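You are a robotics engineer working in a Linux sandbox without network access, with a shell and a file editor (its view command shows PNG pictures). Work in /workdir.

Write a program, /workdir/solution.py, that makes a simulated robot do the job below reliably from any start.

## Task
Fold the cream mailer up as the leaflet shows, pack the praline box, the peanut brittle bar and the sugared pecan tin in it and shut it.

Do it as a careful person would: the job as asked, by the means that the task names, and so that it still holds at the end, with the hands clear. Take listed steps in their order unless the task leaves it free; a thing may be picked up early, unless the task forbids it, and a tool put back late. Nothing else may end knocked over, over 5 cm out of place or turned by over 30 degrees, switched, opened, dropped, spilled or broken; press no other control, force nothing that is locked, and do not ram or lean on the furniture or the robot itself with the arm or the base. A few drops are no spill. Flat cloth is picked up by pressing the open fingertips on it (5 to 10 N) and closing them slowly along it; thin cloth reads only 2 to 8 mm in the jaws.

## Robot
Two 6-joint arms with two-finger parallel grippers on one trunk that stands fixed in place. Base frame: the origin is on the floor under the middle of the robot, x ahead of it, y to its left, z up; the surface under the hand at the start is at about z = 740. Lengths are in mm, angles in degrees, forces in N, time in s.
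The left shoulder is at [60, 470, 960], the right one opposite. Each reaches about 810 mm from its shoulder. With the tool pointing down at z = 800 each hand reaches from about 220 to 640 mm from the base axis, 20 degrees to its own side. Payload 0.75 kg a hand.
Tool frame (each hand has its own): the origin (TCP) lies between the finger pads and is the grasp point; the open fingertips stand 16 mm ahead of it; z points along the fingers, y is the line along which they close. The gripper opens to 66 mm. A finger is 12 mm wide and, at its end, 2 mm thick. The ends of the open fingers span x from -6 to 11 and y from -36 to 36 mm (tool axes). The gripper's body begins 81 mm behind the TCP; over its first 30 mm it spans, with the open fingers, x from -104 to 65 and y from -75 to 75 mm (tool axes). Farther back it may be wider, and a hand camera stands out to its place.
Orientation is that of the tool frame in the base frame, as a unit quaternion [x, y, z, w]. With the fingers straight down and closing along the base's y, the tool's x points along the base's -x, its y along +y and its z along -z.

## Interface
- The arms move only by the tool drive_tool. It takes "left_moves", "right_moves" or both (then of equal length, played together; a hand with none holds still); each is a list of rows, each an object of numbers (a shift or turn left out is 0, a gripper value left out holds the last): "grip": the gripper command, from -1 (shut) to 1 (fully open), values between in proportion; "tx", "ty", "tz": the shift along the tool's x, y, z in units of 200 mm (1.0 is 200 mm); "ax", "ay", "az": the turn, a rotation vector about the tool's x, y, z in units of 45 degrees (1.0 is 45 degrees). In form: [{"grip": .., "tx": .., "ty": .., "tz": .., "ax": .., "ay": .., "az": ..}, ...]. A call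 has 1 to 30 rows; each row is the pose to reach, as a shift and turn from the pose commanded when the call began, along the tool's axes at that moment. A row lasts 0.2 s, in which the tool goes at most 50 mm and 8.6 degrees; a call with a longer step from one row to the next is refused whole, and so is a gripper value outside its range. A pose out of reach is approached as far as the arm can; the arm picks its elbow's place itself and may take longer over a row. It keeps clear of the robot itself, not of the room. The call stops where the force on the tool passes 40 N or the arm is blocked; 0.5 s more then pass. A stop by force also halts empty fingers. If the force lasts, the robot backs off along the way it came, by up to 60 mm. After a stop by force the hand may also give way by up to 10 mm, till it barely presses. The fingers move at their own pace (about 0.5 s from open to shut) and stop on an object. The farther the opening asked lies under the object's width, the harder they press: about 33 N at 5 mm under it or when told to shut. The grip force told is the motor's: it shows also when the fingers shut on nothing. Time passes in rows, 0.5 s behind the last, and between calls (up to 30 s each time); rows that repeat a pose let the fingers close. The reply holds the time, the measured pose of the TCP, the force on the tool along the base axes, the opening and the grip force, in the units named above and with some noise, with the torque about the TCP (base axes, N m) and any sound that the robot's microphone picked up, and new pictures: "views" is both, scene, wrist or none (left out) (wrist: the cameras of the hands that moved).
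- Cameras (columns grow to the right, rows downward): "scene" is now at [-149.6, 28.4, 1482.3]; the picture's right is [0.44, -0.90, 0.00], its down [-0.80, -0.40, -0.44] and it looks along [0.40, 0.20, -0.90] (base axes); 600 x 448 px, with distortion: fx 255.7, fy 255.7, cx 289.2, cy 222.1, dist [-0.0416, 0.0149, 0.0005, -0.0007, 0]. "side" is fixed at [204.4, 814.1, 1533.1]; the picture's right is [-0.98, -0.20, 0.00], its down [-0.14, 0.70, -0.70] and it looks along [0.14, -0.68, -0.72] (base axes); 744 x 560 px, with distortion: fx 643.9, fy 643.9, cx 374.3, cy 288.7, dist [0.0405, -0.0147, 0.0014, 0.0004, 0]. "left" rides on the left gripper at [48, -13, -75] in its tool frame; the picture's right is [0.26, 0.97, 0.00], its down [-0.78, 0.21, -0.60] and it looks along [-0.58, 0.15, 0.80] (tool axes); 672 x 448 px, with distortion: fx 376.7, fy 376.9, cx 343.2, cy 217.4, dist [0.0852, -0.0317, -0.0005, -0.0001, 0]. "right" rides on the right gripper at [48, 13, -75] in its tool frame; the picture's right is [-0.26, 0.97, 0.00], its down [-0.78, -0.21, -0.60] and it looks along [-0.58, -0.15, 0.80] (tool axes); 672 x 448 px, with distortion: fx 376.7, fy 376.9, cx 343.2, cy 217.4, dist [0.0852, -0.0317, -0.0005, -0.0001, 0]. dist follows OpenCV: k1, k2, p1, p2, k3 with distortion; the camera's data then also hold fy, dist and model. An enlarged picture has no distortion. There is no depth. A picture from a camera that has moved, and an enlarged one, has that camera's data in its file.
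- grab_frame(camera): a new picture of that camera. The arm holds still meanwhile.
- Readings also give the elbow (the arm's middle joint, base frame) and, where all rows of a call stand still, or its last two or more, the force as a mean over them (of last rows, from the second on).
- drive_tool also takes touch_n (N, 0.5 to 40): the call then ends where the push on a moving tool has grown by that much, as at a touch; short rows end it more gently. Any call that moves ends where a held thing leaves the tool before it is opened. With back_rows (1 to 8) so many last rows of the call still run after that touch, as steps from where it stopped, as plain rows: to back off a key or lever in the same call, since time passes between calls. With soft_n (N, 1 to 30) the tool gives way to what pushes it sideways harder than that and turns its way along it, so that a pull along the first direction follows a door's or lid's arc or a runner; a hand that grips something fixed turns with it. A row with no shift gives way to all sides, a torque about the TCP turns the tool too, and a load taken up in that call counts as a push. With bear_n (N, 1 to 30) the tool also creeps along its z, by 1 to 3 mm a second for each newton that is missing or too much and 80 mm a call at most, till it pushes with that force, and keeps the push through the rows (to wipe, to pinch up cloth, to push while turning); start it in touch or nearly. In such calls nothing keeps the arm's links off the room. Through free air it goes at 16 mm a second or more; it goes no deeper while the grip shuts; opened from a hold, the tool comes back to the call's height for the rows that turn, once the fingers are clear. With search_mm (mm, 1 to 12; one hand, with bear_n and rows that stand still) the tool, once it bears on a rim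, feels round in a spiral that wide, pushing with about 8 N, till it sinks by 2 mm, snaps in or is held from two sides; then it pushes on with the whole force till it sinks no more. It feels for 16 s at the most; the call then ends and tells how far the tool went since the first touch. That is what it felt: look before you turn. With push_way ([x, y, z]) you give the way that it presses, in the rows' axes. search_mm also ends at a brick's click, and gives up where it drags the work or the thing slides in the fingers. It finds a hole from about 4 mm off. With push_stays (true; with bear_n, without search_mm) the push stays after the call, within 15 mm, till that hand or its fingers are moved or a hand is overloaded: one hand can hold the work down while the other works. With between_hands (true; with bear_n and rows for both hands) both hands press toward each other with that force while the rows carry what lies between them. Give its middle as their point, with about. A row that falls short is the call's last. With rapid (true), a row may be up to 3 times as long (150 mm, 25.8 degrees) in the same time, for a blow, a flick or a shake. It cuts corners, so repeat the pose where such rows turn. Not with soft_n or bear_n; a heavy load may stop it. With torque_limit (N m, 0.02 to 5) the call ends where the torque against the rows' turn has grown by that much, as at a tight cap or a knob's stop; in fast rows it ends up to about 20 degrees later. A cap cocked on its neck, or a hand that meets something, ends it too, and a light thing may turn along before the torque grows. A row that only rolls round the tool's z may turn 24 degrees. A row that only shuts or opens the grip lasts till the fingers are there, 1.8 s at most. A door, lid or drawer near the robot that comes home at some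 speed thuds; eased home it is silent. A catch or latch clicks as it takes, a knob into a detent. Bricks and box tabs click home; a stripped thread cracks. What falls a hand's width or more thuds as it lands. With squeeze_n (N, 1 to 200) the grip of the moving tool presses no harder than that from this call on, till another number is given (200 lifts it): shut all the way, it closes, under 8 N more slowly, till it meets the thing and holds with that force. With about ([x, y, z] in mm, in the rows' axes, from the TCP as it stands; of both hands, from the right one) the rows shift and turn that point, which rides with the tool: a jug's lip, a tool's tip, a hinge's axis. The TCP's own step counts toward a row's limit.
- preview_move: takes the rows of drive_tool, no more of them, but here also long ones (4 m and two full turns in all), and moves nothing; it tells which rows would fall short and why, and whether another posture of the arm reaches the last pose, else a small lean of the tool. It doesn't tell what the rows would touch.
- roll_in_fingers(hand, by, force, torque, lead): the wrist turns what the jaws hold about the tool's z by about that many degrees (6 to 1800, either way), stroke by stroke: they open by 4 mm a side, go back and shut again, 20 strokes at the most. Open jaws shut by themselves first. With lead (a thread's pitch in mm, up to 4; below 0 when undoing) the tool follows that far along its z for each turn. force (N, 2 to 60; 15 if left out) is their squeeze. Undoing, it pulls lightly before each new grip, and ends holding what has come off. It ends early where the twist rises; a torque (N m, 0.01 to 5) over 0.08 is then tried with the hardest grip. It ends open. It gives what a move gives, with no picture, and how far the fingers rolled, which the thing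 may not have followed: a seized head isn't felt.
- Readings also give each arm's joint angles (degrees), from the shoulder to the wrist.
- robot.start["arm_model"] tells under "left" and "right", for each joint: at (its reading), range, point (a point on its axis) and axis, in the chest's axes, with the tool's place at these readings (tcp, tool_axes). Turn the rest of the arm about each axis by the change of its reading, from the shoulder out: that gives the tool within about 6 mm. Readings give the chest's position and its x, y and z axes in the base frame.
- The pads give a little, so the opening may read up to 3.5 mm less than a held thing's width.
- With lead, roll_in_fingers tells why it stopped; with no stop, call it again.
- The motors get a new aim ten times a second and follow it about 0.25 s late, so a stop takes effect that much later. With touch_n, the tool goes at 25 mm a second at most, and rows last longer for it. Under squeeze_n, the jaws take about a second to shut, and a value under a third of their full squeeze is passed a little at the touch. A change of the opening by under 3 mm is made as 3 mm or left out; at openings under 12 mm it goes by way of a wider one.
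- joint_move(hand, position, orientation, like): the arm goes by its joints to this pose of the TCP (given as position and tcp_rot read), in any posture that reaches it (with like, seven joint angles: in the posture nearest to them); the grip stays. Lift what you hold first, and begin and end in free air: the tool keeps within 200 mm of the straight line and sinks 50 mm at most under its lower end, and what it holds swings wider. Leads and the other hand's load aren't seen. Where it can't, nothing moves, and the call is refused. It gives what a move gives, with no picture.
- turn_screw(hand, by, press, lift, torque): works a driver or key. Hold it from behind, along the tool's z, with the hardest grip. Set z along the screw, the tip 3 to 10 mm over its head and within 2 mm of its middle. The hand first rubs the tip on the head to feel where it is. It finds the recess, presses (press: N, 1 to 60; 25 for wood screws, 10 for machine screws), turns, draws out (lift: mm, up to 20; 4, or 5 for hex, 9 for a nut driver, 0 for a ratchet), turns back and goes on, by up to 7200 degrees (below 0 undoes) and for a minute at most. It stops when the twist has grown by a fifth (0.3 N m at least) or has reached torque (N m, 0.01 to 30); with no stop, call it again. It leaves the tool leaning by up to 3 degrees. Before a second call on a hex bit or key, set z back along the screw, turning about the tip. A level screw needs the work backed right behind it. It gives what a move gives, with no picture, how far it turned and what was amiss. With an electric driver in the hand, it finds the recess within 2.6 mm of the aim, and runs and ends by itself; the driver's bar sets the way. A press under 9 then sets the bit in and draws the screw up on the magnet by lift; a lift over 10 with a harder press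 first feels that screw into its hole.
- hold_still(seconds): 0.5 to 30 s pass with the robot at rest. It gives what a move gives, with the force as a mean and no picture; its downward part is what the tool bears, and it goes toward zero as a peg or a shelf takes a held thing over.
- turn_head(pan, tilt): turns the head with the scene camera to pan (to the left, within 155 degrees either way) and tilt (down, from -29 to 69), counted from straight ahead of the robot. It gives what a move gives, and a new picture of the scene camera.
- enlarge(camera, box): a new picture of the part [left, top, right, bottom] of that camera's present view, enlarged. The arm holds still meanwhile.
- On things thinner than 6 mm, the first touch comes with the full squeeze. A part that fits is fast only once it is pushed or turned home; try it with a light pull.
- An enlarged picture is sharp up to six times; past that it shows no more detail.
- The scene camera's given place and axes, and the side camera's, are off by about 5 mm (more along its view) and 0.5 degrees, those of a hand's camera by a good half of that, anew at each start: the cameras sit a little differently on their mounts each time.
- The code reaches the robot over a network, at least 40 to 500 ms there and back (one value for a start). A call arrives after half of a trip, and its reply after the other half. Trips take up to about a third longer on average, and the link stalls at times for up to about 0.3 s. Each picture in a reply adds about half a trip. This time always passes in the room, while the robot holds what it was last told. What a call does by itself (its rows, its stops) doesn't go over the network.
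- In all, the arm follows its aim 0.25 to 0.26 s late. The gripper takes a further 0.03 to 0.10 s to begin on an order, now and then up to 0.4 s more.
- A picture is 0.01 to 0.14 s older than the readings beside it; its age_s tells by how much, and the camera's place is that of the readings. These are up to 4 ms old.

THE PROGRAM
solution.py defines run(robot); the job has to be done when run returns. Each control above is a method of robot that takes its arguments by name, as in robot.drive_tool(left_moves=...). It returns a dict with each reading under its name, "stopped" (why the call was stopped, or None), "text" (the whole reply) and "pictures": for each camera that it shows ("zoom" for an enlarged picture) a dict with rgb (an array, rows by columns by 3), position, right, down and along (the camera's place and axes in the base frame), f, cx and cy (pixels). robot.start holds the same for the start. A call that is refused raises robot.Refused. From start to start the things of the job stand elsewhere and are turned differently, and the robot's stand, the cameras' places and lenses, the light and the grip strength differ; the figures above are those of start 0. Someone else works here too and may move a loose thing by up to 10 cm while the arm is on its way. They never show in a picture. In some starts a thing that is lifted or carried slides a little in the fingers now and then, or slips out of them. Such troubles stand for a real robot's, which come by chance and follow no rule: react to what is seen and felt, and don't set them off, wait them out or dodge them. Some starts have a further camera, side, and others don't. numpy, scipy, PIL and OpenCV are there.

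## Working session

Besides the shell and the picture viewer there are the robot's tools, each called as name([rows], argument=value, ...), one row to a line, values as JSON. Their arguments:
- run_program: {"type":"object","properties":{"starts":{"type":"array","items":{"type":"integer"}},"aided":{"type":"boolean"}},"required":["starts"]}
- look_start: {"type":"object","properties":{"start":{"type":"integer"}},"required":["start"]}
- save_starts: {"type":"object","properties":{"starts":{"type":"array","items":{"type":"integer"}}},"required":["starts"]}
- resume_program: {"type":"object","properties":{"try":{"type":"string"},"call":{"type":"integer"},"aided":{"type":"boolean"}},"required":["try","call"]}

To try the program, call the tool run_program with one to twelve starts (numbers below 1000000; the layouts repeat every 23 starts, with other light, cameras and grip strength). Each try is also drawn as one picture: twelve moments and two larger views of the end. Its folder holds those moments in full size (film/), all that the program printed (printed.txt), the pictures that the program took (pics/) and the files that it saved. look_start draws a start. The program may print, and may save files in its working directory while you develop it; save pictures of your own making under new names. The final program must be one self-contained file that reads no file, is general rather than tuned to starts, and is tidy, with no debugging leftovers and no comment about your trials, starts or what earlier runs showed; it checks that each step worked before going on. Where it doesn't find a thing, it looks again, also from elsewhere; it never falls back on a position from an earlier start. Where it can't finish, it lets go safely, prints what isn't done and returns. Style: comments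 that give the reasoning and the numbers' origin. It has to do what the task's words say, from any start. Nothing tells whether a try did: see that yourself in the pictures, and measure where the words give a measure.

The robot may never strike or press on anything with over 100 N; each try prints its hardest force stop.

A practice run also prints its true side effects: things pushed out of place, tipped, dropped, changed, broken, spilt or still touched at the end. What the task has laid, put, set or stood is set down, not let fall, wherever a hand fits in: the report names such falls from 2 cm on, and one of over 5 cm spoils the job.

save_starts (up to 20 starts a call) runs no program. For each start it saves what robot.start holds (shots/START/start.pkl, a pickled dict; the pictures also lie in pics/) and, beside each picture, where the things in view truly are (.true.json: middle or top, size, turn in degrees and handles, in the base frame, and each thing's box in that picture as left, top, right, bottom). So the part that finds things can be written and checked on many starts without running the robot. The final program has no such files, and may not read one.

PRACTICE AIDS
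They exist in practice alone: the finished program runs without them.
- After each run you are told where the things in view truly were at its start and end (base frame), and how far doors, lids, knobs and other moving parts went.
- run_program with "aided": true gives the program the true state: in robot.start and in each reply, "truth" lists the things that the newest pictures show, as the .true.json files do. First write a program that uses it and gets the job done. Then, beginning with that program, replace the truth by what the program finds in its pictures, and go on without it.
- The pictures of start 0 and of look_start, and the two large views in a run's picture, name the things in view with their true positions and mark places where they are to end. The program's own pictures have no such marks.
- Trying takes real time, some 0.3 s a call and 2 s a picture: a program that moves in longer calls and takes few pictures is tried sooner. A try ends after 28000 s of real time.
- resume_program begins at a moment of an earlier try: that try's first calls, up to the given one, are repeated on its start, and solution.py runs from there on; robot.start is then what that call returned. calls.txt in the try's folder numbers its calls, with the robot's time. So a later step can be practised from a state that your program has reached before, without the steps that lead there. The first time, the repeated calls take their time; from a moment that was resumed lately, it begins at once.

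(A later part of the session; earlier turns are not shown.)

run_program(starts=[46,48,49,55,59,60,61,62,64,66,67,68], aided=true)

```text
start 46: the program ran to its end; ended at 1064 s after 691 calls; force stops 0; side effects: none; picture: runs/071_start46/film.png
truly, at the start (base frame, mm): cream mailer middle [423.0, 87.0, 741.0], turned 103.0 degrees; praline box middle [403.0, 437.0, 748.0], turned 63.0 degrees; cream mailer inside top [419.0, 86.0, 743.0], turned 103.0 degrees; peanut brittle bar middle [350.0, -135.0, 748.0], turned -164.0 degrees; sugared pecan tin middle [234.0, -153.0, 748.0], turned -90.0 degrees; cream mailer right outer wall middle [396.0, 209.0, 741.0], turned to -0.0 degrees (shut 90.0, open 0.0); cream mailer right back ear middle [327.0, 177.0, 741.0], turned to 0.0 degrees (shut 90.0, open 0.0); cream mailer right wall top middle [388.0, 243.0, 741.0], turned to -0.0 degrees (shut 90.0, open 0.0); cream mailer right inner wall middle [381.0, 276.0, 741.0], turned to -0.0 degrees (shut 90.0, open 0.0); cream mailer left back ear middle [375.0, -35.0, 741.0], turned to 0.0 degrees (shut 90.0, open 0.0); cream mailer left lid wing middle [301.0, -48.0, 741.0], turned to 0.0 degrees (shut 90.0, open 0.0); cream mailer right front ear middle [471.0, 209.0, 741.0], turned to -0.0 degrees (shut 90.0, open 0.0); cream mailer right lid wing middle [255.0, 157.0, 741.0], turned to 0.0 degrees (shut 90.0, open 0.0); cream mailer back wall middle [349.0, 70.0, 741.0], turned to -0.0 degrees (shut 90.0, open 0.0); cream mailer left outer wall middle [450.0, -35.0, 741.0], turned to -0.0 degrees (shut 90.0, open 0.0); cream mailer left wall top middle [458.0, -69.0, 741.0], turned to -0.0 degrees (shut 90.0, open 0.0)
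truly, at the end (base frame, mm): cream mailer middle [375.0, 2.0, 741.0], turned -89.0 degrees; praline box middle [385.0, 1.0, 751.0], turned -89.0 degrees; cream mailer inside top [379.0, 2.0, 743.0], turned -89.0 degrees; peanut brittle bar middle [380.0, 6.0, 767.0], turned -89.0 degrees; sugared pecan tin middle [384.0, -206.0, 748.0], turned 40.0 degrees; cream mailer left wall top middle [374.0, 92.0, 805.0], turned to 81.0 degrees (shut 90.0, open 0.0); cream mailer right wall top middle [376.0, -89.0, 805.0], turned to 80.3 degrees (shut 90.0, open 0.0); cream mailer left lid wing middle [464.0, 107.0, 835.0], turned to 0.0 degrees (shut 90.0, open 0.0); cream mailer left front ear middle [348.0, 92.0, 772.0], turned to 89.3 degrees (shut 90.0, open 0.0); cream mailer left outer wall middle [374.0, 95.0, 773.0], turned to 89.6 degrees (shut 90.0, open 0.0); cream mailer right front ear middle [350.0, -89.0, 772.0], turned to 89.3 degrees (shut 90.0, open 0.0); cream mailer right lid wing middle [467.0, -102.0, 835.0], turned to 0.1 degrees (shut 90.0, open 0.0)
truly, parts that move: cream mailer right outer wall turns from 90 (shut) to 0 (open) degrees: -0 at the start, -0 to 90.4 on the way, 89.6 at the end; cream mailer right back ear turns from 90 (shut) to 0 (open) degrees: 0 at the start, -1.1 to 135.2 on the way, 89.2 at the end; cream mailer right wall top turns from 90 (shut) to 0 (open) degrees: -0 at the start, -0 to 89.6 on the way, 80.3 at the end; cream mailer right inner wall turns from 90 (shut) to 0 (open) degrees: -0 at the start, -0 to 110.6 on the way, 99 at the end; cream mailer left back ear turns from 90 (shut) to 0 (open) degrees: 0 at the start, -8.7 to 135.3 on the way, 89.2 at the end; cream mailer left lid wing turns from 90 (shut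) to 0 (open) degrees: 0 at the start, 0 to 0 on the way, 0 at the end; cream mailer right front ear turns from 90 (shut) to 0 (open) degrees: -0 at the start, -5.8 to 143.3 on the way, 89.3 at the end; cream mailer right lid wing turns from 90 (shut) to 0 (open) degrees: 0 at the start, 0 to 0.1 on the way, 0.1 at the end
Trying to pack the sugared pecan tin: the sugared pecan tin could not be gripped again
again: pack the sugared pecan tin #625
Trying to pack the sugared pecan tin: the sugared pecan tin could not be gripped again
again: pack the sugared pecan tin #658
Trying to pack the sugared pecan tin: the sugared pecan tin could not be gripped again
again: pack the sugared pecan tin #691
stopped at pack the sugared pecan tin

start 48: the program ran to its end; ended at 1003 s after 725 calls; force stops 0; side effects: none; picture: runs/071_start48/film.png
truly, at the start (base frame, mm): cream mailer middle [393.0, 25.0, 741.0], turned -55.0 degrees; praline box middle [512.0, 268.0, 748.0], turned -62.0 degrees; cream mailer inside top [397.0, 28.0, 743.0], turned -55.0 degrees; peanut brittle bar middle [635.0, -218.0, 748.0], turned 145.0 degrees; sugared pecan tin middle [400.0, -270.0, 748.0], turned -157.0 degrees; cream mailer left outer wall middle [321.0, 127.0, 741.0], turned to -0.0 degrees (shut 90.0, open 0.0); cream mailer left wall top middle [301.0, 156.0, 741.0], turned to -0.0 degrees (shut 90.0, open 0.0); cream mailer left back ear middle [391.0, 157.0, 741.0], turned to 0.0 degrees (shut 90.0, open 0.0); cream mailer right front ear middle [396.0, -106.0, 741.0], turned to -0.0 degrees (shut 90.0, open 0.0); cream mailer left inner wall middle [281.0, 183.0, 741.0], turned to -0.0 degrees (shut 90.0, open 0.0); cream mailer left front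 ear middle [270.0, 71.0, 741.0], turned to -0.0 degrees (shut 90.0, open 0.0); cream mailer right wall top middle [486.0, -105.0, 741.0], turned to -0.0 degrees (shut 90.0, open 0.0); cream mailer right inner wall middle [505.0, -133.0, 741.0], turned to -0.0 degrees (shut 90.0, open 0.0); cream mailer left lid wing middle [454.0, 196.0, 741.0], turned to 0.0 degrees (shut 90.0, open 0.0); cream mailer right outer wall middle [466.0, -77.0, 741.0], turned to -0.0 degrees (shut 90.0, open 0.0); cream mailer back wall middle [455.0, 69.0, 741.0], turned to -0.0 degrees (shut 90.0, open 0.0)
truly, at the end (base frame, mm): cream mailer middle [383.0, -4.0, 741.0], turned -89.0 degrees; praline box middle [395.0, -4.0, 751.0], turned -88.0 degrees; cream mailer inside top [387.0, -4.0, 743.0], turned -89.0 degrees; peanut brittle bar middle [392.0, 1.0, 767.0], turned -89.0 degrees; cream mailer right wall top middle [385.0, -94.0, 805.0], turned to 81.4 degrees (shut 90.0, open 0.0); cream mailer left wall top middle [381.0, 86.0, 805.0], turned to 80.9 degrees (shut 90.0, open 0.0); cream mailer right front ear middle [359.0, -94.0, 772.0], turned to 89.3 degrees (shut 90.0, open 0.0); cream mailer right outer wall middle [385.0, -97.0, 773.0], turned to 89.6 degrees (shut 90.0, open 0.0); cream mailer left front ear middle [355.0, 86.0, 772.0], turned to 89.3 degrees (shut 90.0, open 0.0); cream mailer left outer wall middle [381.0, 90.0, 773.0], turned to 89.6 degrees (shut 90.0, open 0.0); cream mailer right inner wall middle [385.0, -90.0, 775.0], turned to 97.9 degrees (shut 90.0, open 0.0)
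truly, parts that move: cream mailer left outer wall turns from 90 (shut) to 0 (open) degrees: -0 at the start, -0 to 90.3 on the way, 89.6 at the end; cream mailer left wall top turns from 90 (shut) to 0 (open) degrees: -0 at the start, -0 to 94.7 on the way, 80.9 at the end; cream mailer left back ear turns from 90 (shut) to 0 (open) degrees: 0 at the start, -9.5 to 136.9 on the way, 89.4 at the end; cream mailer right front ear turns from 90 (shut) to 0 (open) degrees: -0 at the start, -14.1 to 141.3 on the way, 89.3 at the end; cream mailer left inner wall turns from 90 (shut) to 0 (open) degrees: -0 at the start, -0 to 109.3 on the way, 98.3 at the end; cream mailer left front ear turns from 90 (shut) to 0 (open) degrees: -0 at the start, -14.1 to 138 on the way, 89.3 at the end; cream mailer right wall top turns from 90 (shut) to 0 (open) degrees: -0 at the start, -0 to 95.7 on the way, 81.4 at the end; cream mailer right inner wall turns from 90 (shut) to 0 (open) degrees: -0 at the start, -0 to 110.1 on the way, 97.9 at the end
The mailer is folded, packed and shut.

start 49: the program ran to its end; ended at 918 s after 581 calls; force stops 0; side effects: none; picture: runs/071_start49/film.png
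truly, at the start (base frame, mm): cream mailer middle [372.0, 39.0, 741.0], turned -96.0 degrees; praline box middle [591.0, 386.0, 748.0], turned 170.0 degrees; cream mailer inside top [376.0, 38.0, 743.0], turned -96.0 degrees; peanut brittle bar middle [656.0, -142.0, 748.0], turned 159.0 degrees; sugared pecan tin middle [380.0, -303.0, 748.0], turned -49.0 degrees; cream mailer left front ear middle [309.0, 154.0, 741.0], turned to -0.0 degrees (shut 90.0, open 0.0); cream mailer left outer wall middle [384.0, 163.0, 741.0], turned to -0.0 degrees (shut 90.0, open 0.0); cream mailer left wall top middle [388.0, 198.0, 741.0], turned to -0.0 degrees (shut 90.0, open 0.0); cream mailer front wall middle [297.0, 46.0, 741.0], turned to -0.0 degrees (shut 90.0, open 0.0); cream mailer left inner wall middle [391.0, 232.0, 741.0], turned to -0.0 degrees (shut 90.0, open 0.0); cream mailer left back ear middle [456.0, 140.0, 741.0], turned to 0.0 degrees (shut 90.0, open 0.0); cream mailer right wall top middle [357.0, -120.0, 741.0], turned to -0.0 degrees (shut 90.0, open 0.0); cream mailer right inner wall middle [353.0, -154.0, 741.0], turned to -0.0 degrees (shut 90.0, open 0.0); cream mailer right outer wall middle [360.0, -86.0, 741.0], turned to -0.0 degrees (shut 90.0, open 0.0); cream mailer right front ear middle [288.0, -62.0, 741.0], turned to -0.0 degrees (shut 90.0, open 0.0); cream mailer back wall middle [448.0, 31.0, 741.0], turned to -0.0 degrees (shut 90.0, open 0.0)
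truly, at the end (base frame, mm): cream mailer middle [383.0, 3.0, 741.0], turned -90.0 degrees; praline box middle [395.0, 4.0, 751.0], turned 91.0 degrees; cream mailer inside top [387.0, 3.0, 743.0], turned -90.0 degrees; peanut brittle bar middle [388.0, 4.0, 767.0], turned -90.0 degrees; sugared pecan tin middle [392.0, -204.0, 748.0], turned 116.0 degrees; cream mailer left wall top middle [383.0, 94.0, 805.0], turned to 80.6 degrees (shut 90.0, open 0.0); cream mailer right wall top middle [383.0, -87.0, 805.0], turned to 80.6 degrees (shut 90.0, open 0.0); cream mailer left lid wing middle [473.0, 108.0, 835.0], turned to 0.1 degrees (shut 90.0, open 0.0); cream mailer left front ear middle [358.0, 93.0, 772.0], turned to 89.3 degrees (shut 90.0, open 0.0); cream mailer left outer wall middle [383.0, 97.0, 773.0], turned to 89.6 degrees (shut 90.0, open 0.0)
truly, parts that move: cream mailer left front ear turns from 90 (shut) to 0 (open) degrees: -0 at the start, -11.8 to 141.3 on the way, 89.3 at the end; cream mailer left outer wall turns from 90 (shut) to 0 (open) degrees: -0 at the start, -0 to 90.5 on the way, 89.6 at the end; cream mailer left wall top turns from 90 (shut) to 0 (open) degrees: -0 at the start, -0 to 89.3 on the way, 80.6 at the end; cream mailer front wall turns from 90 (shut) to 0 (open) degrees: -0 at the start, -0 to 140.6 on the way, 89.4 at the end; cream mailer left inner wall turns from 90 (shut) to 0 (open) degrees: -0 at the start, -0 to 109.4 on the way, 98.6 at the end; cream mailer left back ear turns from 90 (shut) to 0 (open) degrees: 0 at the start, -7.9 to 139.6 on the way, 89.2 at the end; cream mailer right wall top turns from 90 (shut) to 0 (open) degrees: -0 at the start, -0 to 93 on the way, 80.6 at the end; cream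 mailer right inner wall turns from 90 (shut) to 0 (open) degrees: -0 at the start, -0 to 110.2 on the way, 98.6 at the end
Trying to pack the sugared pecan tin: the sugared pecan tin could not be gripped again
again: pack the sugared pecan tin #515
Trying to pack the sugared pecan tin: the sugared pecan tin could not be gripped again
again: pack the sugared pecan tin #548
Trying to pack the sugared pecan tin: the sugared pecan tin could not be gripped again
again: pack the sugared pecan tin #581
stopped at pack the sugared pecan tin

start 55: the program ran to its end; ended at 1045 s after 731 calls; force stops 0; side effects: none; picture: runs/071_start55/film.png
truly, at the start (base frame, mm): cream mailer middle [379.0, -192.0, 741.0], turned -64.0 degrees; praline box middle [528.0, 174.0, 748.0], turned -74.0 degrees; cream mailer inside top [382.0, -190.0, 743.0], turned -64.0 degrees; peanut brittle bar middle [637.0, -480.0, 748.0], turned 50.0 degrees; sugared pecan tin middle [351.0, -407.0, 748.0], turned 122.0 degrees; cream mailer left inner wall middle [293.0, -18.0, 741.0], turned to -0.0 degrees (shut 90.0, open 0.0); cream mailer left wall top middle [308.0, -49.0, 741.0], turned to -0.0 degrees (shut 90.0, open 0.0); cream mailer left outer wall middle [324.0, -80.0, 741.0], turned to -0.0 degrees (shut 90.0, open 0.0); cream mailer left front ear middle [264.0, -127.0, 741.0], turned to -0.0 degrees (shut 90.0, open 0.0); cream mailer left back ear middle [397.0, -62.0, 741.0], turned to 0.0 degrees (shut 90.0, open 0.0); cream mailer left lid wing middle [466.0, -32.0, 741.0], turned to 0.0 degrees (shut 90.0, open 0.0); cream mailer front wall middle [311.0, -225.0, 741.0], turned to 0.0 degrees (shut 90.0, open 0.0); cream mailer back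 wall middle [447.0, -158.0, 741.0], turned to -0.0 degrees (shut 90.0, open 0.0); cream mailer lid middle [513.0, -126.0, 741.0], turned to -0.0 degrees (shut 90.0, open 0.0); cream mailer right front ear middle [361.0, -322.0, 741.0], turned to -0.0 degrees (shut 90.0, open 0.0); cream mailer right inner wall middle [465.0, -366.0, 741.0], turned to -0.0 degrees (shut 90.0, open 0.0)
truly, at the end (base frame, mm): cream mailer middle [380.0, 4.0, 741.0], turned -88.0 degrees; praline box middle [390.0, 3.0, 751.0], turned -87.0 degrees; cream mailer inside top [384.0, 4.0, 743.0], turned -88.0 degrees; peanut brittle bar middle [386.0, 12.0, 767.0], turned 93.0 degrees; sugared pecan tin middle [385.0, 9.0, 783.0], turned -117.0 degrees; cream mailer left wall top middle [376.0, 94.0, 805.0], turned to 81.6 degrees (shut 90.0, open 0.0); cream mailer right wall top middle [383.0, -86.0, 805.0], turned to 80.4 degrees (shut 90.0, open 0.0); cream mailer left front ear middle [351.0, 93.0, 772.0], turned to 89.3 degrees (shut 90.0, open 0.0); cream mailer left outer wall middle [376.0, 97.0, 773.0], turned to 89.6 degrees (shut 90.0, open 0.0); cream mailer right front ear middle [358.0, -87.0, 772.0], turned to 89.4 degrees (shut 90.0, open 0.0); cream mailer right outer wall middle [383.0, -90.0, 773.0], turned to 89.6 degrees (shut 90.0, open 0.0)
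truly, parts that move: cream mailer left inner wall turns from 90 (shut) to 0 (open) degrees: -0 at the start, -0 to 110.1 on the way, 97.7 at the end; cream mailer left wall top turns from 90 (shut) to 0 (open) degrees: -0 at the start, -0 to 91.3 on the way, 81.6 at the end; cream mailer left outer wall turns from 90 (shut) to 0 (open) degrees: -0 at the start, -0 to 90.4 on the way, 89.6 at the end; cream mailer left front ear turns from 90 (shut) to 0 (open) degrees: -0 at the start, -3.3 to 142.8 on the way, 89.3 at the end; cream mailer left back ear turns from 90 (shut) to 0 (open) degrees: 0 at the start, -9.9 to 132.5 on the way, 89.3 at the end; cream mailer left lid wing turns from 90 (shut) to 0 (open) degrees: 0 at the start, 0 to 172 on the way, 101.6 at the end; cream mailer front wall turns from 90 (shut) to 0 (open) degrees: 0 at the start, 0 to 136.2 on the way, 89.3 at the end; cream mailer back wall turns from 90 (shut) to 0 (open) degrees: -0 at the start, -0 to 141 on the way, 91 at the end
again: fold the left back ear in #268
The mailer is folded, packed and shut.

start 59: the program ran to its end; ended at 953 s after 664 calls; force stops 0; side effects: none; picture: runs/071_start59/film.png
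truly, at the start (base frame, mm): cream mailer middle [370.0, 71.0, 741.0], turned -88.0 degrees; praline box middle [412.0, 461.0, 748.0], turned 78.0 degrees; cream mailer inside top [374.0, 71.0, 743.0], turned -88.0 degrees; peanut brittle bar middle [644.0, -88.0, 748.0], turned -5.0 degrees; sugared pecan tin middle [520.0, -259.0, 748.0], turned -15.0 degrees; cream mailer right front ear middle [301.0, -41.0, 741.0], turned to -0.0 degrees (shut 90.0, open 0.0); cream mailer left front ear middle [292.0, 177.0, 741.0], turned to -0.0 degrees (shut 90.0, open 0.0); cream mailer right outer wall middle [375.0, -54.0, 741.0], turned to -0.0 degrees (shut 90.0, open 0.0); cream mailer right wall top middle [377.0, -88.0, 741.0], turned to -0.0 degrees (shut 90.0, open 0.0); cream mailer left outer wall middle [365.0, 196.0, 741.0], turned to -0.0 degrees (shut 90.0, open 0.0); cream mailer left wall top middle [363.0, 231.0, 741.0], turned to -0.0 degrees (shut 90.0, open 0.0); cream mailer right inner wall middle [378.0, -122.0, 741.0], turned to -0.0 degrees (shut 90.0, open 0.0); cream mailer front wall middle [295.0, 68.0, 741.0], turned to -0.0 degrees (shut 90.0, open 0.0); cream mailer left inner wall middle [362.0, 265.0, 741.0], turned to -0.0 degrees (shut 90.0, open 0.0); cream mailer left back ear middle [439.0, 183.0, 741.0], turned to 0.0 degrees (shut 90.0, open 0.0); cream mailer right back ear middle [448.0, -34.0, 741.0], turned to 0.0 degrees (shut 90.0, open 0.0)
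truly, at the end (base frame, mm): cream mailer middle [367.0, 1.0, 741.0], turned -89.0 degrees; praline box middle [379.0, -2.0, 751.0], turned -90.0 degrees; cream mailer inside top [371.0, 1.0, 743.0], turned -89.0 degrees; peanut brittle bar middle [373.0, 1.0, 767.0], turned 91.0 degrees; sugared pecan tin middle [372.0, 5.0, 783.0], turned 52.0 degrees; cream mailer left wall top middle [366.0, 91.0, 805.0], turned to 80.8 degrees (shut 90.0, open 0.0); cream mailer right wall top middle [369.0, -89.0, 805.0], turned to 81.3 degrees (shut 90.0, open 0.0); cream mailer left front ear middle [340.0, 90.0, 772.0], turned to 89.3 degrees (shut 90.0, open 0.0); cream mailer left outer wall middle [366.0, 94.0, 773.0], turned to 89.6 degrees (shut 90.0, open 0.0); cream mailer right front ear middle [344.0, -90.0, 772.0], turned to 89.3 degrees (shut 90.0, open 0.0); cream mailer right outer wall middle [369.0, -93.0, 773.0], turned to 89.6 degrees (shut 90.0, open 0.0)
truly, parts that move: cream mailer right front ear turns from 90 (shut) to 0 (open) degrees: -0 at the start, -5 to 141.8 on the way, 89.3 at the end; cream mailer left front ear turns from 90 (shut) to 0 (open) degrees: -0 at the start, -5 to 136.4 on the way, 89.3 at the end; cream mailer right outer wall turns from 90 (shut) to 0 (open) degrees: -0 at the start, -0 to 90.4 on the way, 89.6 at the end; cream mailer right wall top turns from 90 (shut) to 0 (open) degrees: -0 at the start, -0 to 94.5 on the way, 81.3 at the end; cream mailer left outer wall turns from 90 (shut) to 0 (open) degrees: -0 at the start, -0 to 90.5 on the way, 89.6 at the end; cream mailer left wall top turns from 90 (shut) to 0 (open) degrees: -0 at the start, -0 to 90.6 on the way, 80.8 at the end; cream mailer right inner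 wall turns from 90 (shut) to 0 (open) degrees: -0 at the start, -0 to 110 on the way, 98 at the end; cream mailer front wall turns from 90 (shut) to 0 (open) degrees: -0 at the start, -0 to 137.2 on the way, 89.3 at the end
The mailer is folded, packed and shut.

start 60: the program ran to its end; ended at 970 s after 706 calls; force stops 0; side effects: none; picture: runs/071_start60/film.png
truly, at the start (base frame, mm): cream mailer middle [335.0, -12.0, 741.0], turned -97.0 degrees; praline box middle [636.0, 209.0, 748.0], turned 131.0 degrees; cream mailer inside top [339.0, -12.0, 743.0], turned -97.0 degrees; peanut brittle bar middle [440.0, -290.0, 748.0], turned -29.0 degrees; sugared pecan tin middle [400.0, -395.0, 748.0], turned 89.0 degrees; cream mailer left outer wall middle [352.0, 112.0, 741.0], turned to -0.0 degrees (shut 90.0, open 0.0); cream mailer back wall middle [411.0, -21.0, 741.0], turned to -0.0 degrees (shut 90.0, open 0.0); cream mailer left back ear middle [423.0, 87.0, 741.0], turned to 0.0 degrees (shut 90.0, open 0.0); cream mailer front wall middle [261.0, -2.0, 741.0], turned to 0.0 degrees (shut 90.0, open 0.0); cream mailer left front ear middle [276.0, 106.0, 741.0], turned to -0.0 degrees (shut 90.0, open 0.0); cream mailer left wall top middle [356.0, 147.0, 741.0], turned to -0.0 degrees (shut 90.0, open 0.0); cream mailer left inner wall middle [361.0, 180.0, 741.0], turned to -0.0 degrees (shut 90.0, open 0.0); cream mailer lid middle [484.0, -31.0, 741.0], turned to -0.0 degrees (shut 90.0, open 0.0); cream mailer left lid wing middle [496.0, 73.0, 741.0], turned to 0.0 degrees (shut 90.0, open 0.0); cream mailer right back ear middle [395.0, -129.0, 741.0], turned to 0.0 degrees (shut 90.0, open 0.0); cream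 mailer right outer wall middle [319.0, -136.0, 741.0], turned to -0.0 degrees (shut 90.0, open 0.0)
truly, at the end (base frame, mm): cream mailer middle [370.0, -3.0, 741.0], turned -90.0 degrees; praline box middle [381.0, -3.0, 751.0], turned 90.0 degrees; cream mailer inside top [374.0, -3.0, 743.0], turned -90.0 degrees; peanut brittle bar middle [375.0, 0.0, 767.0], turned 91.0 degrees; sugared pecan tin middle [378.0, -212.0, 748.0], turned -91.0 degrees; cream mailer right wall top middle [370.0, -94.0, 805.0], turned to 88.2 degrees (shut 90.0, open 0.0); cream mailer right lid wing middle [461.0, -108.0, 835.0], turned to 0.1 degrees (shut 90.0, open 0.0); cream mailer right front ear middle [345.0, -93.0, 772.0], turned to 89.3 degrees (shut 90.0, open 0.0); cream mailer right outer wall middle [370.0, -97.0, 773.0], turned to 89.5 degrees (shut 90.0, open 0.0); cream mailer left wall top middle [370.0, 87.0, 805.0], turned to 80.8 degrees (shut 90.0, open 0.0); cream mailer right inner wall middle [370.0, -90.0, 774.0], turned to 91.1 degrees (shut 90.0, open 0.0)
truly, parts that move: cream mailer left outer wall turns from 90 (shut) to 0 (open) degrees: -0 at the start, -0 to 90 on the way, 89.6 at the end; cream mailer back wall turns from 90 (shut) to 0 (open) degrees: -0 at the start, -0 to 140.6 on the way, 63.8 at the end; cream mailer left back ear turns from 90 (shut) to 0 (open) degrees: 0 at the start, -9.1 to 136.6 on the way, 89.2 at the end; cream mailer front wall turns from 90 (shut) to 0 (open) degrees: 0 at the start, 0 to 137.9 on the way, 89.4 at the end; cream mailer left front ear turns from 90 (shut) to 0 (open) degrees: -0 at the start, -6.4 to 145.3 on the way, 89.3 at the end; cream mailer left wall top turns from 90 (shut) to 0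 (open) degrees: -0 at the start, -0 to 89.7 on the way, 80.8 at the end; cream mailer left inner wall turns from 90 (shut) to 0 (open) degrees: -0 at the start, -0 to 110.2 on the way, 98.4 at the end; cream mailer lid turns from 90 (shut) to 0 (open) degrees: -0 at the start, -1.6 to 6.6 on the way, -1.5 at the end
again: lock the right side #370
Trying to pack the sugared pecan tin: the sugared pecan tin could not be gripped again
again: pack the sugared pecan tin #640
Trying to pack the sugared pecan tin: the sugared pecan tin could not be gripped again
again: pack the sugared pecan tin #673
Trying to pack the sugared pecan tin: the sugared pecan tin could not be gripped again
again: pack the sugared pecan tin #706
stopped at pack the sugared pecan tin

start 61: the program ran to its end; ended at 137 s after 124 calls; force stops 0; side effects: none; picture: runs/071_start61/film.png
truly, at the start (base frame, mm): cream mailer middle [421.0, -22.0, 742.0], turned 31.0 degrees; praline box middle [407.0, 278.0, 748.0], turned 45.0 degrees; cream mailer inside top [418.0, -18.0, 743.0], turned 31.0 degrees; peanut brittle bar middle [431.0, -278.0, 748.0], turned 109.0 degrees; sugared pecan tin middle [423.0, -422.0, 748.0], turned -123.0 degrees; cream mailer lid middle [343.0, 106.0, 742.0], turned to 0.0 degrees (shut 90.0, open 0.0); cream mailer back wall middle [381.0, 43.0, 741.0], turned to 0.0 degrees (shut 90.0, open 0.0); cream mailer left front ear middle [366.0, -141.0, 742.0], turned to -0.0 degrees (shut 90.0, open 0.0); cream mailer left lid wing middle [254.0, 51.0, 742.0], turned to 0.0 degrees (shut 90.0, open 0.0); cream mailer tuck flap middle [306.0, 166.0, 742.0], turned to -0.0 degrees (shut 90.0, open 0.0); cream mailer left back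 ear middle [289.0, -15.0, 741.0], turned to 0.0 degrees (shut 90.0, open 0.0); cream mailer right lid wing middle [433.0, 160.0, 742.0], turned to 0.0 degrees (shut 90.0, open 0.0); cream mailer right back ear middle [475.0, 98.0, 741.0], turned to -0.0 degrees (shut 90.0, open 0.0); cream mailer left outer wall middle [314.0, -86.0, 742.0], turned to 0.0 degrees (shut 90.0, open 0.0); cream mailer left wall top middle [284.0, -105.0, 742.0], turned to 0.0 degrees (shut 90.0, open 0.0); cream mailer left inner wall middle [255.0, -122.0, 742.0], turned to 0.0 degrees (shut 90.0, open 0.0)
truly, at the end (base frame, mm): cream mailer middle [421.0, -22.0, 742.0], turned 31.0 degrees; praline box middle [409.0, 278.0, 748.0], turned 45.0 degrees; cream mailer inside top [418.0, -18.0, 743.0], turned 31.0 degrees; peanut brittle bar middle [431.0, -278.0, 748.0], turned 109.0 degrees; sugared pecan tin middle [423.0, -422.0, 748.0], turned -123.0 degrees; cream mailer tuck flap middle [306.0, 166.0, 742.0], turned to -0.0 degrees (shut 90.0, open 0.0); cream mailer left front ear middle [366.0, -141.0, 742.0], turned to -0.0 degrees (shut 90.0, open 0.0); cream mailer right lid wing middle [433.0, 160.0, 742.0], turned to 0.0 degrees (shut 90.0, open 0.0); cream mailer left inner wall middle [255.0, -122.0, 742.0], turned to 0.0 degrees (shut 90.0, open 0.0); cream mailer left wall top middle [284.0, -105.0, 742.0], turned to 0.0 degrees (shut 90.0, open 0.0); cream mailer lid middle [343.0, 106.0, 742.0], turned to 0.0 degrees (shut 90.0, open 0.0)
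truly, parts that move: cream mailer lid turns from 90 (shut) to 0 (open) degrees: 0 at the start, 0 to 0 on the way, 0 at the end; cream mailer back wall turns from 90 (shut) to 0 (open) degrees: 0 at the start, 0 to 0 on the way, 0 at the end; cream mailer left front ear turns from 90 (shut) to 0 (open) degrees: -0 at the start, -0 to -0 on the way, -0 at the end; cream mailer left lid wing turns from 90 (shut) to 0 (open) degrees: 0 at the start, 0 to 0 on the way, 0 at the end; cream mailer tuck flap turns from 90 (shut) to 0 (open) degrees: -0 at the start, -0 to -0 on the way, -0 at the end; cream mailer left back ear turns from 90 (shut) to 0 (open) degrees: 0 at the start, 0 to 0 on the way, 0 at the end; cream mailer right lid wing turns from 90 (shut) to 0 (open) degrees: 0 at the start, 0 to 0 on the way, 0 at the end; cream mailer right back ear turns from 90 (shut) to 0 (open) degrees: -0 at the start, -0 to -0 on the way, -0 at the end
Trying to lay the blank straight: there is no free place for the praline box
again: lay the blank straight #70
Trying to lay the blank straight: there is no free place for the praline box
again: lay the blank straight #97
Trying to lay the blank straight: there is no free place for the praline box
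again: lay the blank straight #124
stopped at lay the blank straight

start 62: the program ran to its end; ended at 116 s after 121 calls; force stops 0; side effects: none; picture: runs/071_start62/film.png
truly, at the start (base frame, mm): cream mailer middle [350.0, 92.0, 741.0], turned -168.0 degrees; praline box middle [578.0, 393.0, 748.0], turned 176.0 degrees; cream mailer inside top [351.0, 88.0, 743.0], turned -168.0 degrees; peanut brittle bar middle [430.0, -236.0, 748.0], turned 171.0 degrees; sugared pecan tin middle [266.0, -235.0, 748.0], turned -44.0 degrees; cream mailer front wall middle [334.0, 166.0, 741.0], turned to -0.0 degrees (shut 90.0, open 0.0); cream mailer tuck flap middle [395.0, -123.0, 741.0], turned to -0.0 degrees (shut 90.0, open 0.0); cream mailer right front ear middle [228.0, 142.0, 741.0], turned to -0.0 degrees (shut 90.0, open 0.0); cream mailer right lid wing middle [278.0, -75.0, 741.0], turned to 0.0 degrees (shut 90.0, open 0.0); cream mailer lid middle [381.0, -54.0, 741.0], turned to -0.0 degrees (shut 90.0, open 0.0); cream mailer right outer wall middle [228.0, 66.0, 741.0], turned to -0.0 degrees (shut 90.0, open 0.0); cream mailer left front ear middle [441.0, 187.0, 741.0], turned to -0.0 degrees (shut 90.0, open 0.0); cream mailer back wall middle [365.0, 18.0, 741.0], turned to -0.0 degrees (shut 90.0, open 0.0); cream mailer right back ear middle [259.0, -3.0, 741.0], turned to 0.0 degrees (shut 90.0, open 0.0); cream mailer left outer wall middle [472.0, 118.0, 741.0], turned to -0.0 degrees (shut 90.0, open 0.0); cream mailer left back ear middle [472.0, 42.0, 741.0], turned to 0.0 degrees (shut 90.0, open 0.0)
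truly, at the end (base frame, mm): cream mailer middle [390.0, 52.0, 742.0], turned -121.0 degrees; praline box middle [578.0, 393.0, 748.0], turned 176.0 degrees; cream mailer inside top [394.0, 50.0, 743.0], turned -121.0 degrees; peanut brittle bar middle [396.0, -352.0, 748.0], turned 159.0 degrees; sugared pecan tin middle [357.0, -449.0, 748.0], turned -88.0 degrees; cream mailer left front ear middle [384.0, 183.0, 742.0], turned to 0.0 degrees (shut 90.0, open 0.0); cream mailer left inner wall middle [491.0, 218.0, 742.0], turned to 0.0 degrees (shut 90.0, open 0.0); cream mailer left wall top middle [473.0, 189.0, 742.0], turned to 0.0 degrees (shut 90.0, open 0.0); cream mailer right inner wall middle [290.0, -114.0, 742.0], turned to 0.0 degrees (shut 90.0, open 0.0); cream mailer left outer wall middle [455.0, 159.0, 742.0], turned to 0.0 degrees (shut 90.0, open 0.0)
truly, parts that move: cream mailer front wall turns from 90 (shut) to 0 (open) degrees: -0 at the start, -0 to -0 on the way, -0 at the end; cream mailer tuck flap turns from 90 (shut) to 0 (open) degrees: -0 at the start, -0 to -0 on the way, 0 at the end; cream mailer right front ear turns from 90 (shut) to 0 (open) degrees: -0 at the start, -0 to -0 on the way, 0 at the end; cream mailer right lid wing turns from 90 (shut) to 0 (open) degrees: 0 at the start, 0 to 0.2 on the way, 0.2 at the end; cream mailer lid turns from 90 (shut) to 0 (open) degrees: -0 at the start, -0 to -0 on the way, 0 at the end; cream mailer right outer wall turns from 90 (shut) to 0 (open) degrees: -0 at the start, -0 to -0 on the way, 0 at the end; cream mailer left front ear turns from 90 (shut) to 0 (open) degrees: -0 at the start, -0 to -0 on the way, 0 at the end; cream mailer back wall turns from 90 (shut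) to 0 (open) degrees: -0 at the start, -0 to -0 on the way, -0 at the end
Trying to lay the blank straight: the hands find no place to press the blank
again: lay the blank straight #115
Trying to lay the blank straight: the hands find no place to press the blank
again: lay the blank straight #118
Trying to lay the blank straight: the hands find no place to press the blank
again: lay the blank straight #121
stopped at lay the blank straight

start 64: the program ran to its end; ended at 1222 s after 791 calls; force stops 0; side effects: none; picture: runs/071_start64/film.png
truly, at the start (base frame, mm): cream mailer middle [455.0, -163.0, 741.0], turned 139.0 degrees; praline box middle [414.0, 184.0, 748.0], turned 24.0 degrees; cream mailer inside top [452.0, -166.0, 743.0], turned 139.0 degrees; peanut brittle bar middle [451.0, -441.0, 748.0], turned -73.0 degrees; sugared pecan tin middle [286.0, -382.0, 748.0], turned 117.0 degrees; cream mailer tuck flap middle [312.0, -329.0, 741.0], turned to -0.0 degrees (shut 90.0, open 0.0); cream mailer lid middle [358.0, -276.0, 741.0], turned to -0.0 degrees (shut 90.0, open 0.0); cream mailer left lid wing middle [438.0, -343.0, 741.0], turned to 0.0 degrees (shut 90.0, open 0.0); cream mailer back wall middle [406.0, -220.0, 741.0], turned to -0.0 degrees (shut 90.0, open 0.0); cream mailer right lid wing middle [279.0, -207.0, 741.0], turned to 0.0 degrees (shut 90.0, open 0.0); cream mailer left back ear middle [490.0, -290.0, 741.0], turned to 0.0 degrees (shut 90.0, open 0.0); cream mailer right inner wall middle [308.0, -37.0, 741.0], turned to -0.0 degrees (shut 90.0, open 0.0); cream mailer right wall top middle [334.0, -59.0, 741.0], turned to -0.0 degrees (shut 90.0, open 0.0); cream mailer right front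 ear middle [420.0, -36.0, 741.0], turned to -0.0 degrees (shut 90.0, open 0.0); cream mailer right outer wall middle [360.0, -81.0, 741.0], turned to -0.0 degrees (shut 90.0, open 0.0); cream mailer right back ear middle [324.0, -148.0, 741.0], turned to 0.0 degrees (shut 90.0, open 0.0)
truly, at the end (base frame, mm): cream mailer middle [377.0, 6.0, 741.0], turned -90.0 degrees; praline box middle [388.0, 4.0, 751.0], turned -89.0 degrees; peanut brittle bar middle [384.0, 7.0, 767.0], turned 91.0 degrees; sugared pecan tin middle [385.0, 11.0, 783.0], turned -173.0 degrees; cream mailer left wall top middle [376.0, 96.0, 805.0], turned to 81.0 degrees (shut 90.0, open 0.0); cream mailer right wall top middle [378.0, -84.0, 805.0], turned to 80.3 degrees (shut 90.0, open 0.0); cream mailer left front ear middle [351.0, 96.0, 772.0], turned to 89.3 degrees (shut 90.0, open 0.0); cream mailer left outer wall middle [376.0, 100.0, 773.0], turned to 89.6 degrees (shut 90.0, open 0.0); cream mailer right outer wall middle [378.0, -87.0, 773.0], turned to 89.6 degrees (shut 90.0, open 0.0)
truly, parts that move: cream mailer tuck flap turns from 90 (shut) to 0 (open) degrees: -0 at the start, -0.2 to 115.2 on the way, 88.1 at the end; cream mailer lid turns from 90 (shut) to 0 (open) degrees: -0 at the start, -1.6 to 91.5 on the way, 91.5 at the end; cream mailer left lid wing turns from 90 (shut) to 0 (open) degrees: 0 at the start, -0.9 to 172 on the way, 102.1 at the end; cream mailer back wall turns from 90 (shut) to 0 (open) degrees: -0 at the start, -0 to 140.6 on the way, 91 at the end; cream mailer right lid wing turns from 90 (shut) to 0 (open) degrees: 0 at the start, -0.1 to 172 on the way, 101.7 at the end; cream mailer left back ear turns from 90 (shut) to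 0 (open) degrees: 0 at the start, -9 to 135.3 on the way, 89.3 at the end; cream mailer right inner wall turns from 90 (shut) to 0 (open) degrees: -0 at the start, -0 to 110.6 on the way, 98.9 at the end; cream mailer right wall top turns from 90 (shut) to 0 (open) degrees: -0 at the start, -0 to 91.5 on the way, 80.3 at the end
The mailer is folded, packed and shut.

start 66: the program ran to its end; ended at 1091 s after 724 calls; force stops 0; side effects: none; picture: runs/071_start66/film.png
truly, at the start (base frame, mm): cream mailer middle [307.0, 28.0, 741.0], turned -81.0 degrees; praline box middle [495.0, 367.0, 748.0], turned 44.0 degrees; cream mailer inside top [311.0, 28.0, 743.0], turned -81.0 degrees; peanut brittle bar middle [456.0, -190.0, 748.0], turned -2.0 degrees; sugared pecan tin middle [553.0, -302.0, 748.0], turned 68.0 degrees; cream mailer right inner wall middle [338.0, -164.0, 741.0], turned to -0.0 degrees (shut 90.0, open 0.0); cream mailer right wall top middle [333.0, -130.0, 741.0], turned to -0.0 degrees (shut 90.0, open 0.0); cream mailer right outer wall middle [327.0, -96.0, 741.0], turned to -0.0 degrees (shut 90.0, open 0.0); cream mailer right back ear middle [397.0, -68.0, 741.0], turned to 0.0 degrees (shut 90.0, open 0.0); cream mailer right lid wing middle [470.0, -52.0, 741.0], turned to 0.0 degrees (shut 90.0, open 0.0); cream mailer right front ear middle [252.0, -92.0, 741.0], turned to -0.0 degrees (shut 90.0, open 0.0); cream mailer left outer wall middle [287.0, 151.0, 741.0], turned to -0.0 degrees (shut 90.0, open 0.0); cream mailer left back ear middle [362.0, 147.0, 741.0], turned to 0.0 degrees (shut 90.0, open 0.0); cream mailer left wall top middle [281.0, 185.0, 741.0], turned to -0.0 degrees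 (shut 90.0, open 0.0); cream mailer left inner wall middle [276.0, 219.0, 741.0], turned to -0.0 degrees (shut 90.0, open 0.0); cream mailer left front ear middle [217.0, 123.0, 741.0], turned to -0.0 degrees (shut 90.0, open 0.0)
truly, at the end (base frame, mm): cream mailer middle [374.0, 3.0, 741.0], turned -88.0 degrees; praline box middle [386.0, 4.0, 751.0], turned -88.0 degrees; cream mailer inside top [378.0, 3.0, 743.0], turned -88.0 degrees; peanut brittle bar middle [380.0, 3.0, 767.0], turned 91.0 degrees; sugared pecan tin middle [381.0, 14.0, 783.0], turned 142.0 degrees; cream mailer left wall top middle [371.0, 93.0, 805.0], turned to 81.5 degrees (shut 90.0, open 0.0); cream mailer right wall top middle [377.0, -87.0, 805.0], turned to 82.1 degrees (shut 90.0, open 0.0); cream mailer right front ear middle [351.0, -88.0, 772.0], turned to 89.3 degrees (shut 90.0, open 0.0); cream mailer left front ear middle [346.0, 92.0, 772.0], turned to 89.3 degrees (shut 90.0, open 0.0); cream mailer left outer wall middle [371.0, 97.0, 773.0], turned to 89.6 degrees (shut 90.0, open 0.0); cream mailer right outer wall middle [377.0, -90.0, 773.0], turned to 89.6 degrees (shut 90.0, open 0.0)
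truly, parts that move: cream mailer right inner wall turns from 90 (shut) to 0 (open) degrees: -0 at the start, -0 to 110.3 on the way, 97.2 at the end; cream mailer right wall top turns from 90 (shut) to 0 (open) degrees: -0 at the start, -0 to 91.5 on the way, 82.1 at the end; cream mailer right outer wall turns from 90 (shut) to 0 (open) degrees: -0 at the start, -0 to 90.4 on the way, 89.6 at the end; cream mailer right back ear turns from 90 (shut) to 0 (open) degrees: 0 at the start, -1.1 to 137.1 on the way, 89.4 at the end; cream mailer right lid wing turns from 90 (shut) to 0 (open) degrees: 0 at the start, -0.3 to 172 on the way, 101.5 at the end; cream mailer right front ear turns from 90 (shut) to 0 (open) degrees: -0 at the start, -13.7 to 140.9 on the way, 89.3 at the end; cream mailer left outer wall turns from 90 (shut) to 0 (open) degrees: -0 at the start, -0 to 90.5 on the way, 89.6 at the end; cream mailer left back ear turns from 90 (shut) to 0 (open) degrees: 0 at the start, -8.9 to 134.9 on the way, 89.4 at the end
again: shut the lid #685
again: let go #720
The mailer is folded, packed and shut.

start 67: the program ran to its end; ended at 1246 s after 803 calls; force stops 0; side effects: none; picture: runs/071_start67/film.png
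truly, at the start (base frame, mm): cream mailer middle [298.0, -169.0, 741.0], turned -127.0 degrees; praline box middle [295.0, 252.0, 748.0], turned 66.0 degrees; cream mailer inside top [301.0, -172.0, 743.0], turned -127.0 degrees; peanut brittle bar middle [411.0, -469.0, 748.0], turned 98.0 degrees; sugared pecan tin middle [281.0, -463.0, 748.0], turned 180.0 degrees; cream mailer left front ear middle [306.0, -38.0, 741.0], turned to -0.0 degrees (shut 90.0, open 0.0); cream mailer front wall middle [238.0, -123.0, 741.0], turned to 0.0 degrees (shut 90.0, open 0.0); cream mailer left outer wall middle [374.0, -70.0, 741.0], turned to -0.0 degrees (shut 90.0, open 0.0); cream mailer left wall top middle [395.0, -42.0, 741.0], turned to -0.0 degrees (shut 90.0, open 0.0); cream mailer left inner wall middle [416.0, -15.0, 741.0], turned to -0.0 degrees (shut 90.0, open 0.0); cream mailer left back ear middle [423.0, -128.0, 741.0], turned to 0.0 degrees (shut 90.0, open 0.0); cream mailer back wall middle [358.0, -215.0, 741.0], turned to -0.0 degrees (shut 90.0, open 0.0); cream mailer right outer wall middle [222.0, -268.0, 741.0], turned to -0.0 degrees (shut 90.0, open 0.0); cream mailer right lid wing middle [352.0, -343.0, 741.0], turned to 0.0 degrees (shut 90.0, open 0.0); cream mailer left lid wing middle [480.0, -177.0, 741.0], turned to 0.0 degrees (shut 90.0, open 0.0); cream mailer right back ear middle [290.0, -301.0, 741.0], turned to 0.0 degrees (shut 90.0, open 0.0)
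truly, at the end (base frame, mm): cream mailer middle [367.0, -1.0, 741.0], turned -89.0 degrees; praline box middle [379.0, -1.0, 751.0], turned 91.0 degrees; cream mailer inside top [371.0, -1.0, 743.0], turned -89.0 degrees; peanut brittle bar middle [371.0, 3.0, 767.0], turned -89.0 degrees; sugared pecan tin middle [373.0, 6.0, 783.0], turned -9.0 degrees; cream mailer right wall top middle [370.0, -91.0, 805.0], turned to 80.9 degrees (shut 90.0, open 0.0); cream mailer left wall top middle [365.0, 89.0, 805.0], turned to 80.9 degrees (shut 90.0, open 0.0); cream mailer right front ear middle [344.0, -92.0, 772.0], turned to 89.3 degrees (shut 90.0, open 0.0); cream mailer right outer wall middle [370.0, -94.0, 773.0], turned to 89.6 degrees (shut 90.0, open 0.0); cream mailer left front ear middle [340.0, 89.0, 772.0], turned to 89.3 degrees (shut 90.0, open 0.0); cream mailer left outer wall middle [365.0, 93.0, 773.0], turned to 89.6 degrees (shut 90.0, open 0.0)
truly, parts that move: cream mailer left front ear turns from 90 (shut) to 0 (open) degrees: -0 at the start, -9.7 to 145.5 on the way, 89.3 at the end; cream mailer front wall turns from 90 (shut) to 0 (open) degrees: 0 at the start, -0.1 to 139.6 on the way, 89.3 at the end; cream mailer left outer wall turns from 90 (shut) to 0 (open) degrees: -0 at the start, -0 to 90.5 on the way, 89.6 at the end; cream mailer left wall top turns from 90 (shut) to 0 (open) degrees: -0 at the start, -0 to 93 on the way, 80.9 at the end; cream mailer left inner wall turns from 90 (shut) to 0 (open) degrees: -0 at the start, -0 to 109.8 on the way, 98.4 at the end; cream mailer left back ear turns from 90 (shut) to 0 (open) degrees: 0 at the start, -8.6 to 137.2 on the way, 89.4 at the end; cream mailer back wall turns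 from 90 (shut) to 0 (open) degrees: -0 at the start, -0 to 140.4 on the way, 91 at the end; cream mailer right outer wall turns from 90 (shut) to 0 (open) degrees: -0 at the start, -0 to 90.4 on the way, 89.6 at the end
again: crease the back wall #147
Trying to pack the praline box: the arm was stopped in row 3 (left hand): the held thing left the tool; the commanded pose is now the measured one
again: pack the praline box #492
Trying to pack the praline box: the arm was stopped in row 3 (left hand): the held thing left the tool; the commanded pose is now the measured one
again: pack the praline box #521
Trying to pack the peanut brittle bar: the arm was stopped in row 7 (right hand): the held thing left the tool; the commanded pose is now the measured one
again: pack the peanut brittle bar #590
The mailer is folded, packed and shut.

start 68: the program ran to its end; ended at 987 s after 676 calls; force stops 0; side effects: none; picture: runs/071_start68/film.png
truly, at the start (base frame, mm): cream mailer middle [323.0, 11.0, 741.0], turned -100.0 degrees; praline box middle [552.0, 236.0, 748.0], turned -106.0 degrees; cream mailer inside top [327.0, 11.0, 743.0], turned -100.0 degrees; peanut brittle bar middle [444.0, -261.0, 748.0], turned 33.0 degrees; sugared pecan tin middle [249.0, -363.0, 748.0], turned -26.0 degrees; cream mailer right inner wall middle [291.0, -180.0, 741.0], turned to -0.0 degrees (shut 90.0, open 0.0); cream mailer right wall top middle [296.0, -146.0, 741.0], turned to -0.0 degrees (shut 90.0, open 0.0); cream mailer right back ear middle [378.0, -108.0, 741.0], turned to 0.0 degrees (shut 90.0, open 0.0); cream mailer right lid wing middle [452.0, -117.0, 741.0], turned to 0.0 degrees (shut 90.0, open 0.0); cream mailer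 right outer wall middle [302.0, -112.0, 741.0], turned to -0.0 degrees (shut 90.0, open 0.0); cream mailer front wall middle [249.0, 24.0, 741.0], turned to -0.0 degrees (shut 90.0, open 0.0); cream mailer left front ear middle [269.0, 131.0, 741.0], turned to -0.0 degrees (shut 90.0, open 0.0); cream mailer left outer wall middle [344.0, 135.0, 741.0], turned to -0.0 degrees (shut 90.0, open 0.0); cream mailer right front ear middle [232.0, -84.0, 741.0], turned to -0.0 degrees (shut 90.0, open 0.0); cream mailer left wall top middle [350.0, 169.0, 741.0], turned to -0.0 degrees (shut 90.0, open 0.0); cream mailer back wall middle [398.0, -1.0, 741.0], turned to -0.0 degrees (shut 90.0, open 0.0)
truly, at the end (base frame, mm): cream mailer middle [374.0, 4.0, 741.0], turned -87.0 degrees; praline box middle [384.0, 4.0, 751.0], turned -87.0 degrees; cream mailer inside top [378.0, 4.0, 743.0], turned -87.0 degrees; peanut brittle bar middle [379.0, 7.0, 767.0], turned 93.0 degrees; sugared pecan tin middle [379.0, 15.0, 783.0], turned -82.0 degrees; cream mailer left wall top middle [369.0, 94.0, 805.0], turned to 80.0 degrees (shut 90.0, open 0.0); cream mailer right wall top middle [378.0, -86.0, 805.0], turned to 81.8 degrees (shut 90.0, open 0.0); cream mailer left outer wall middle [369.0, 97.0, 773.0], turned to 89.6 degrees (shut 90.0, open 0.0); cream mailer left front ear middle [344.0, 93.0, 772.0], turned to 89.3 degrees (shut 90.0, open 0.0); cream mailer left inner wall middle [370.0, 90.0, 775.0], turned to 99.2 degrees (shut 90.0, open 0.0); cream mailer right front ear middle [353.0, -87.0, 772.0], turned to 89.3 degrees (shut 90.0, open 0.0)
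truly, parts that move: cream mailer right inner wall turns from 90 (shut) to 0 (open) degrees: -0 at the start, -0 to 110.8 on the way, 97.5 at the end; cream mailer right wall top turns from 90 (shut) to 0 (open) degrees: -0 at the start, -0 to 91.2 on the way, 81.8 at the end; cream mailer right back ear turns from 90 (shut) to 0 (open) degrees: 0 at the start, -1.1 to 136.5 on the way, 89.4 at the end; cream mailer right lid wing turns from 90 (shut) to 0 (open) degrees: 0 at the start, -0.4 to 172 on the way, 101.4 at the end; cream mailer right outer wall turns from 90 (shut) to 0 (open) degrees: -0 at the start, -0 to 90.4 on the way, 89.6 at the end; cream mailer front wall turns from 90 (shut) to 0 (open) degrees: -0 at the start, -0 to 141.8 on the way, 89.3 at the end; cream mailer left front ear turns from 90 (shut) to 0 (open) degrees: -0 at the start, -14.4 to 142.1 on the way, 89.3 at the end; cream mailer left outer wall turns from 90 (shut) to 0 (open) degrees: -0 at the start, -0 to 90.4 on the way, 89.6 at the end
The mailer is folded, packed and shut.
```

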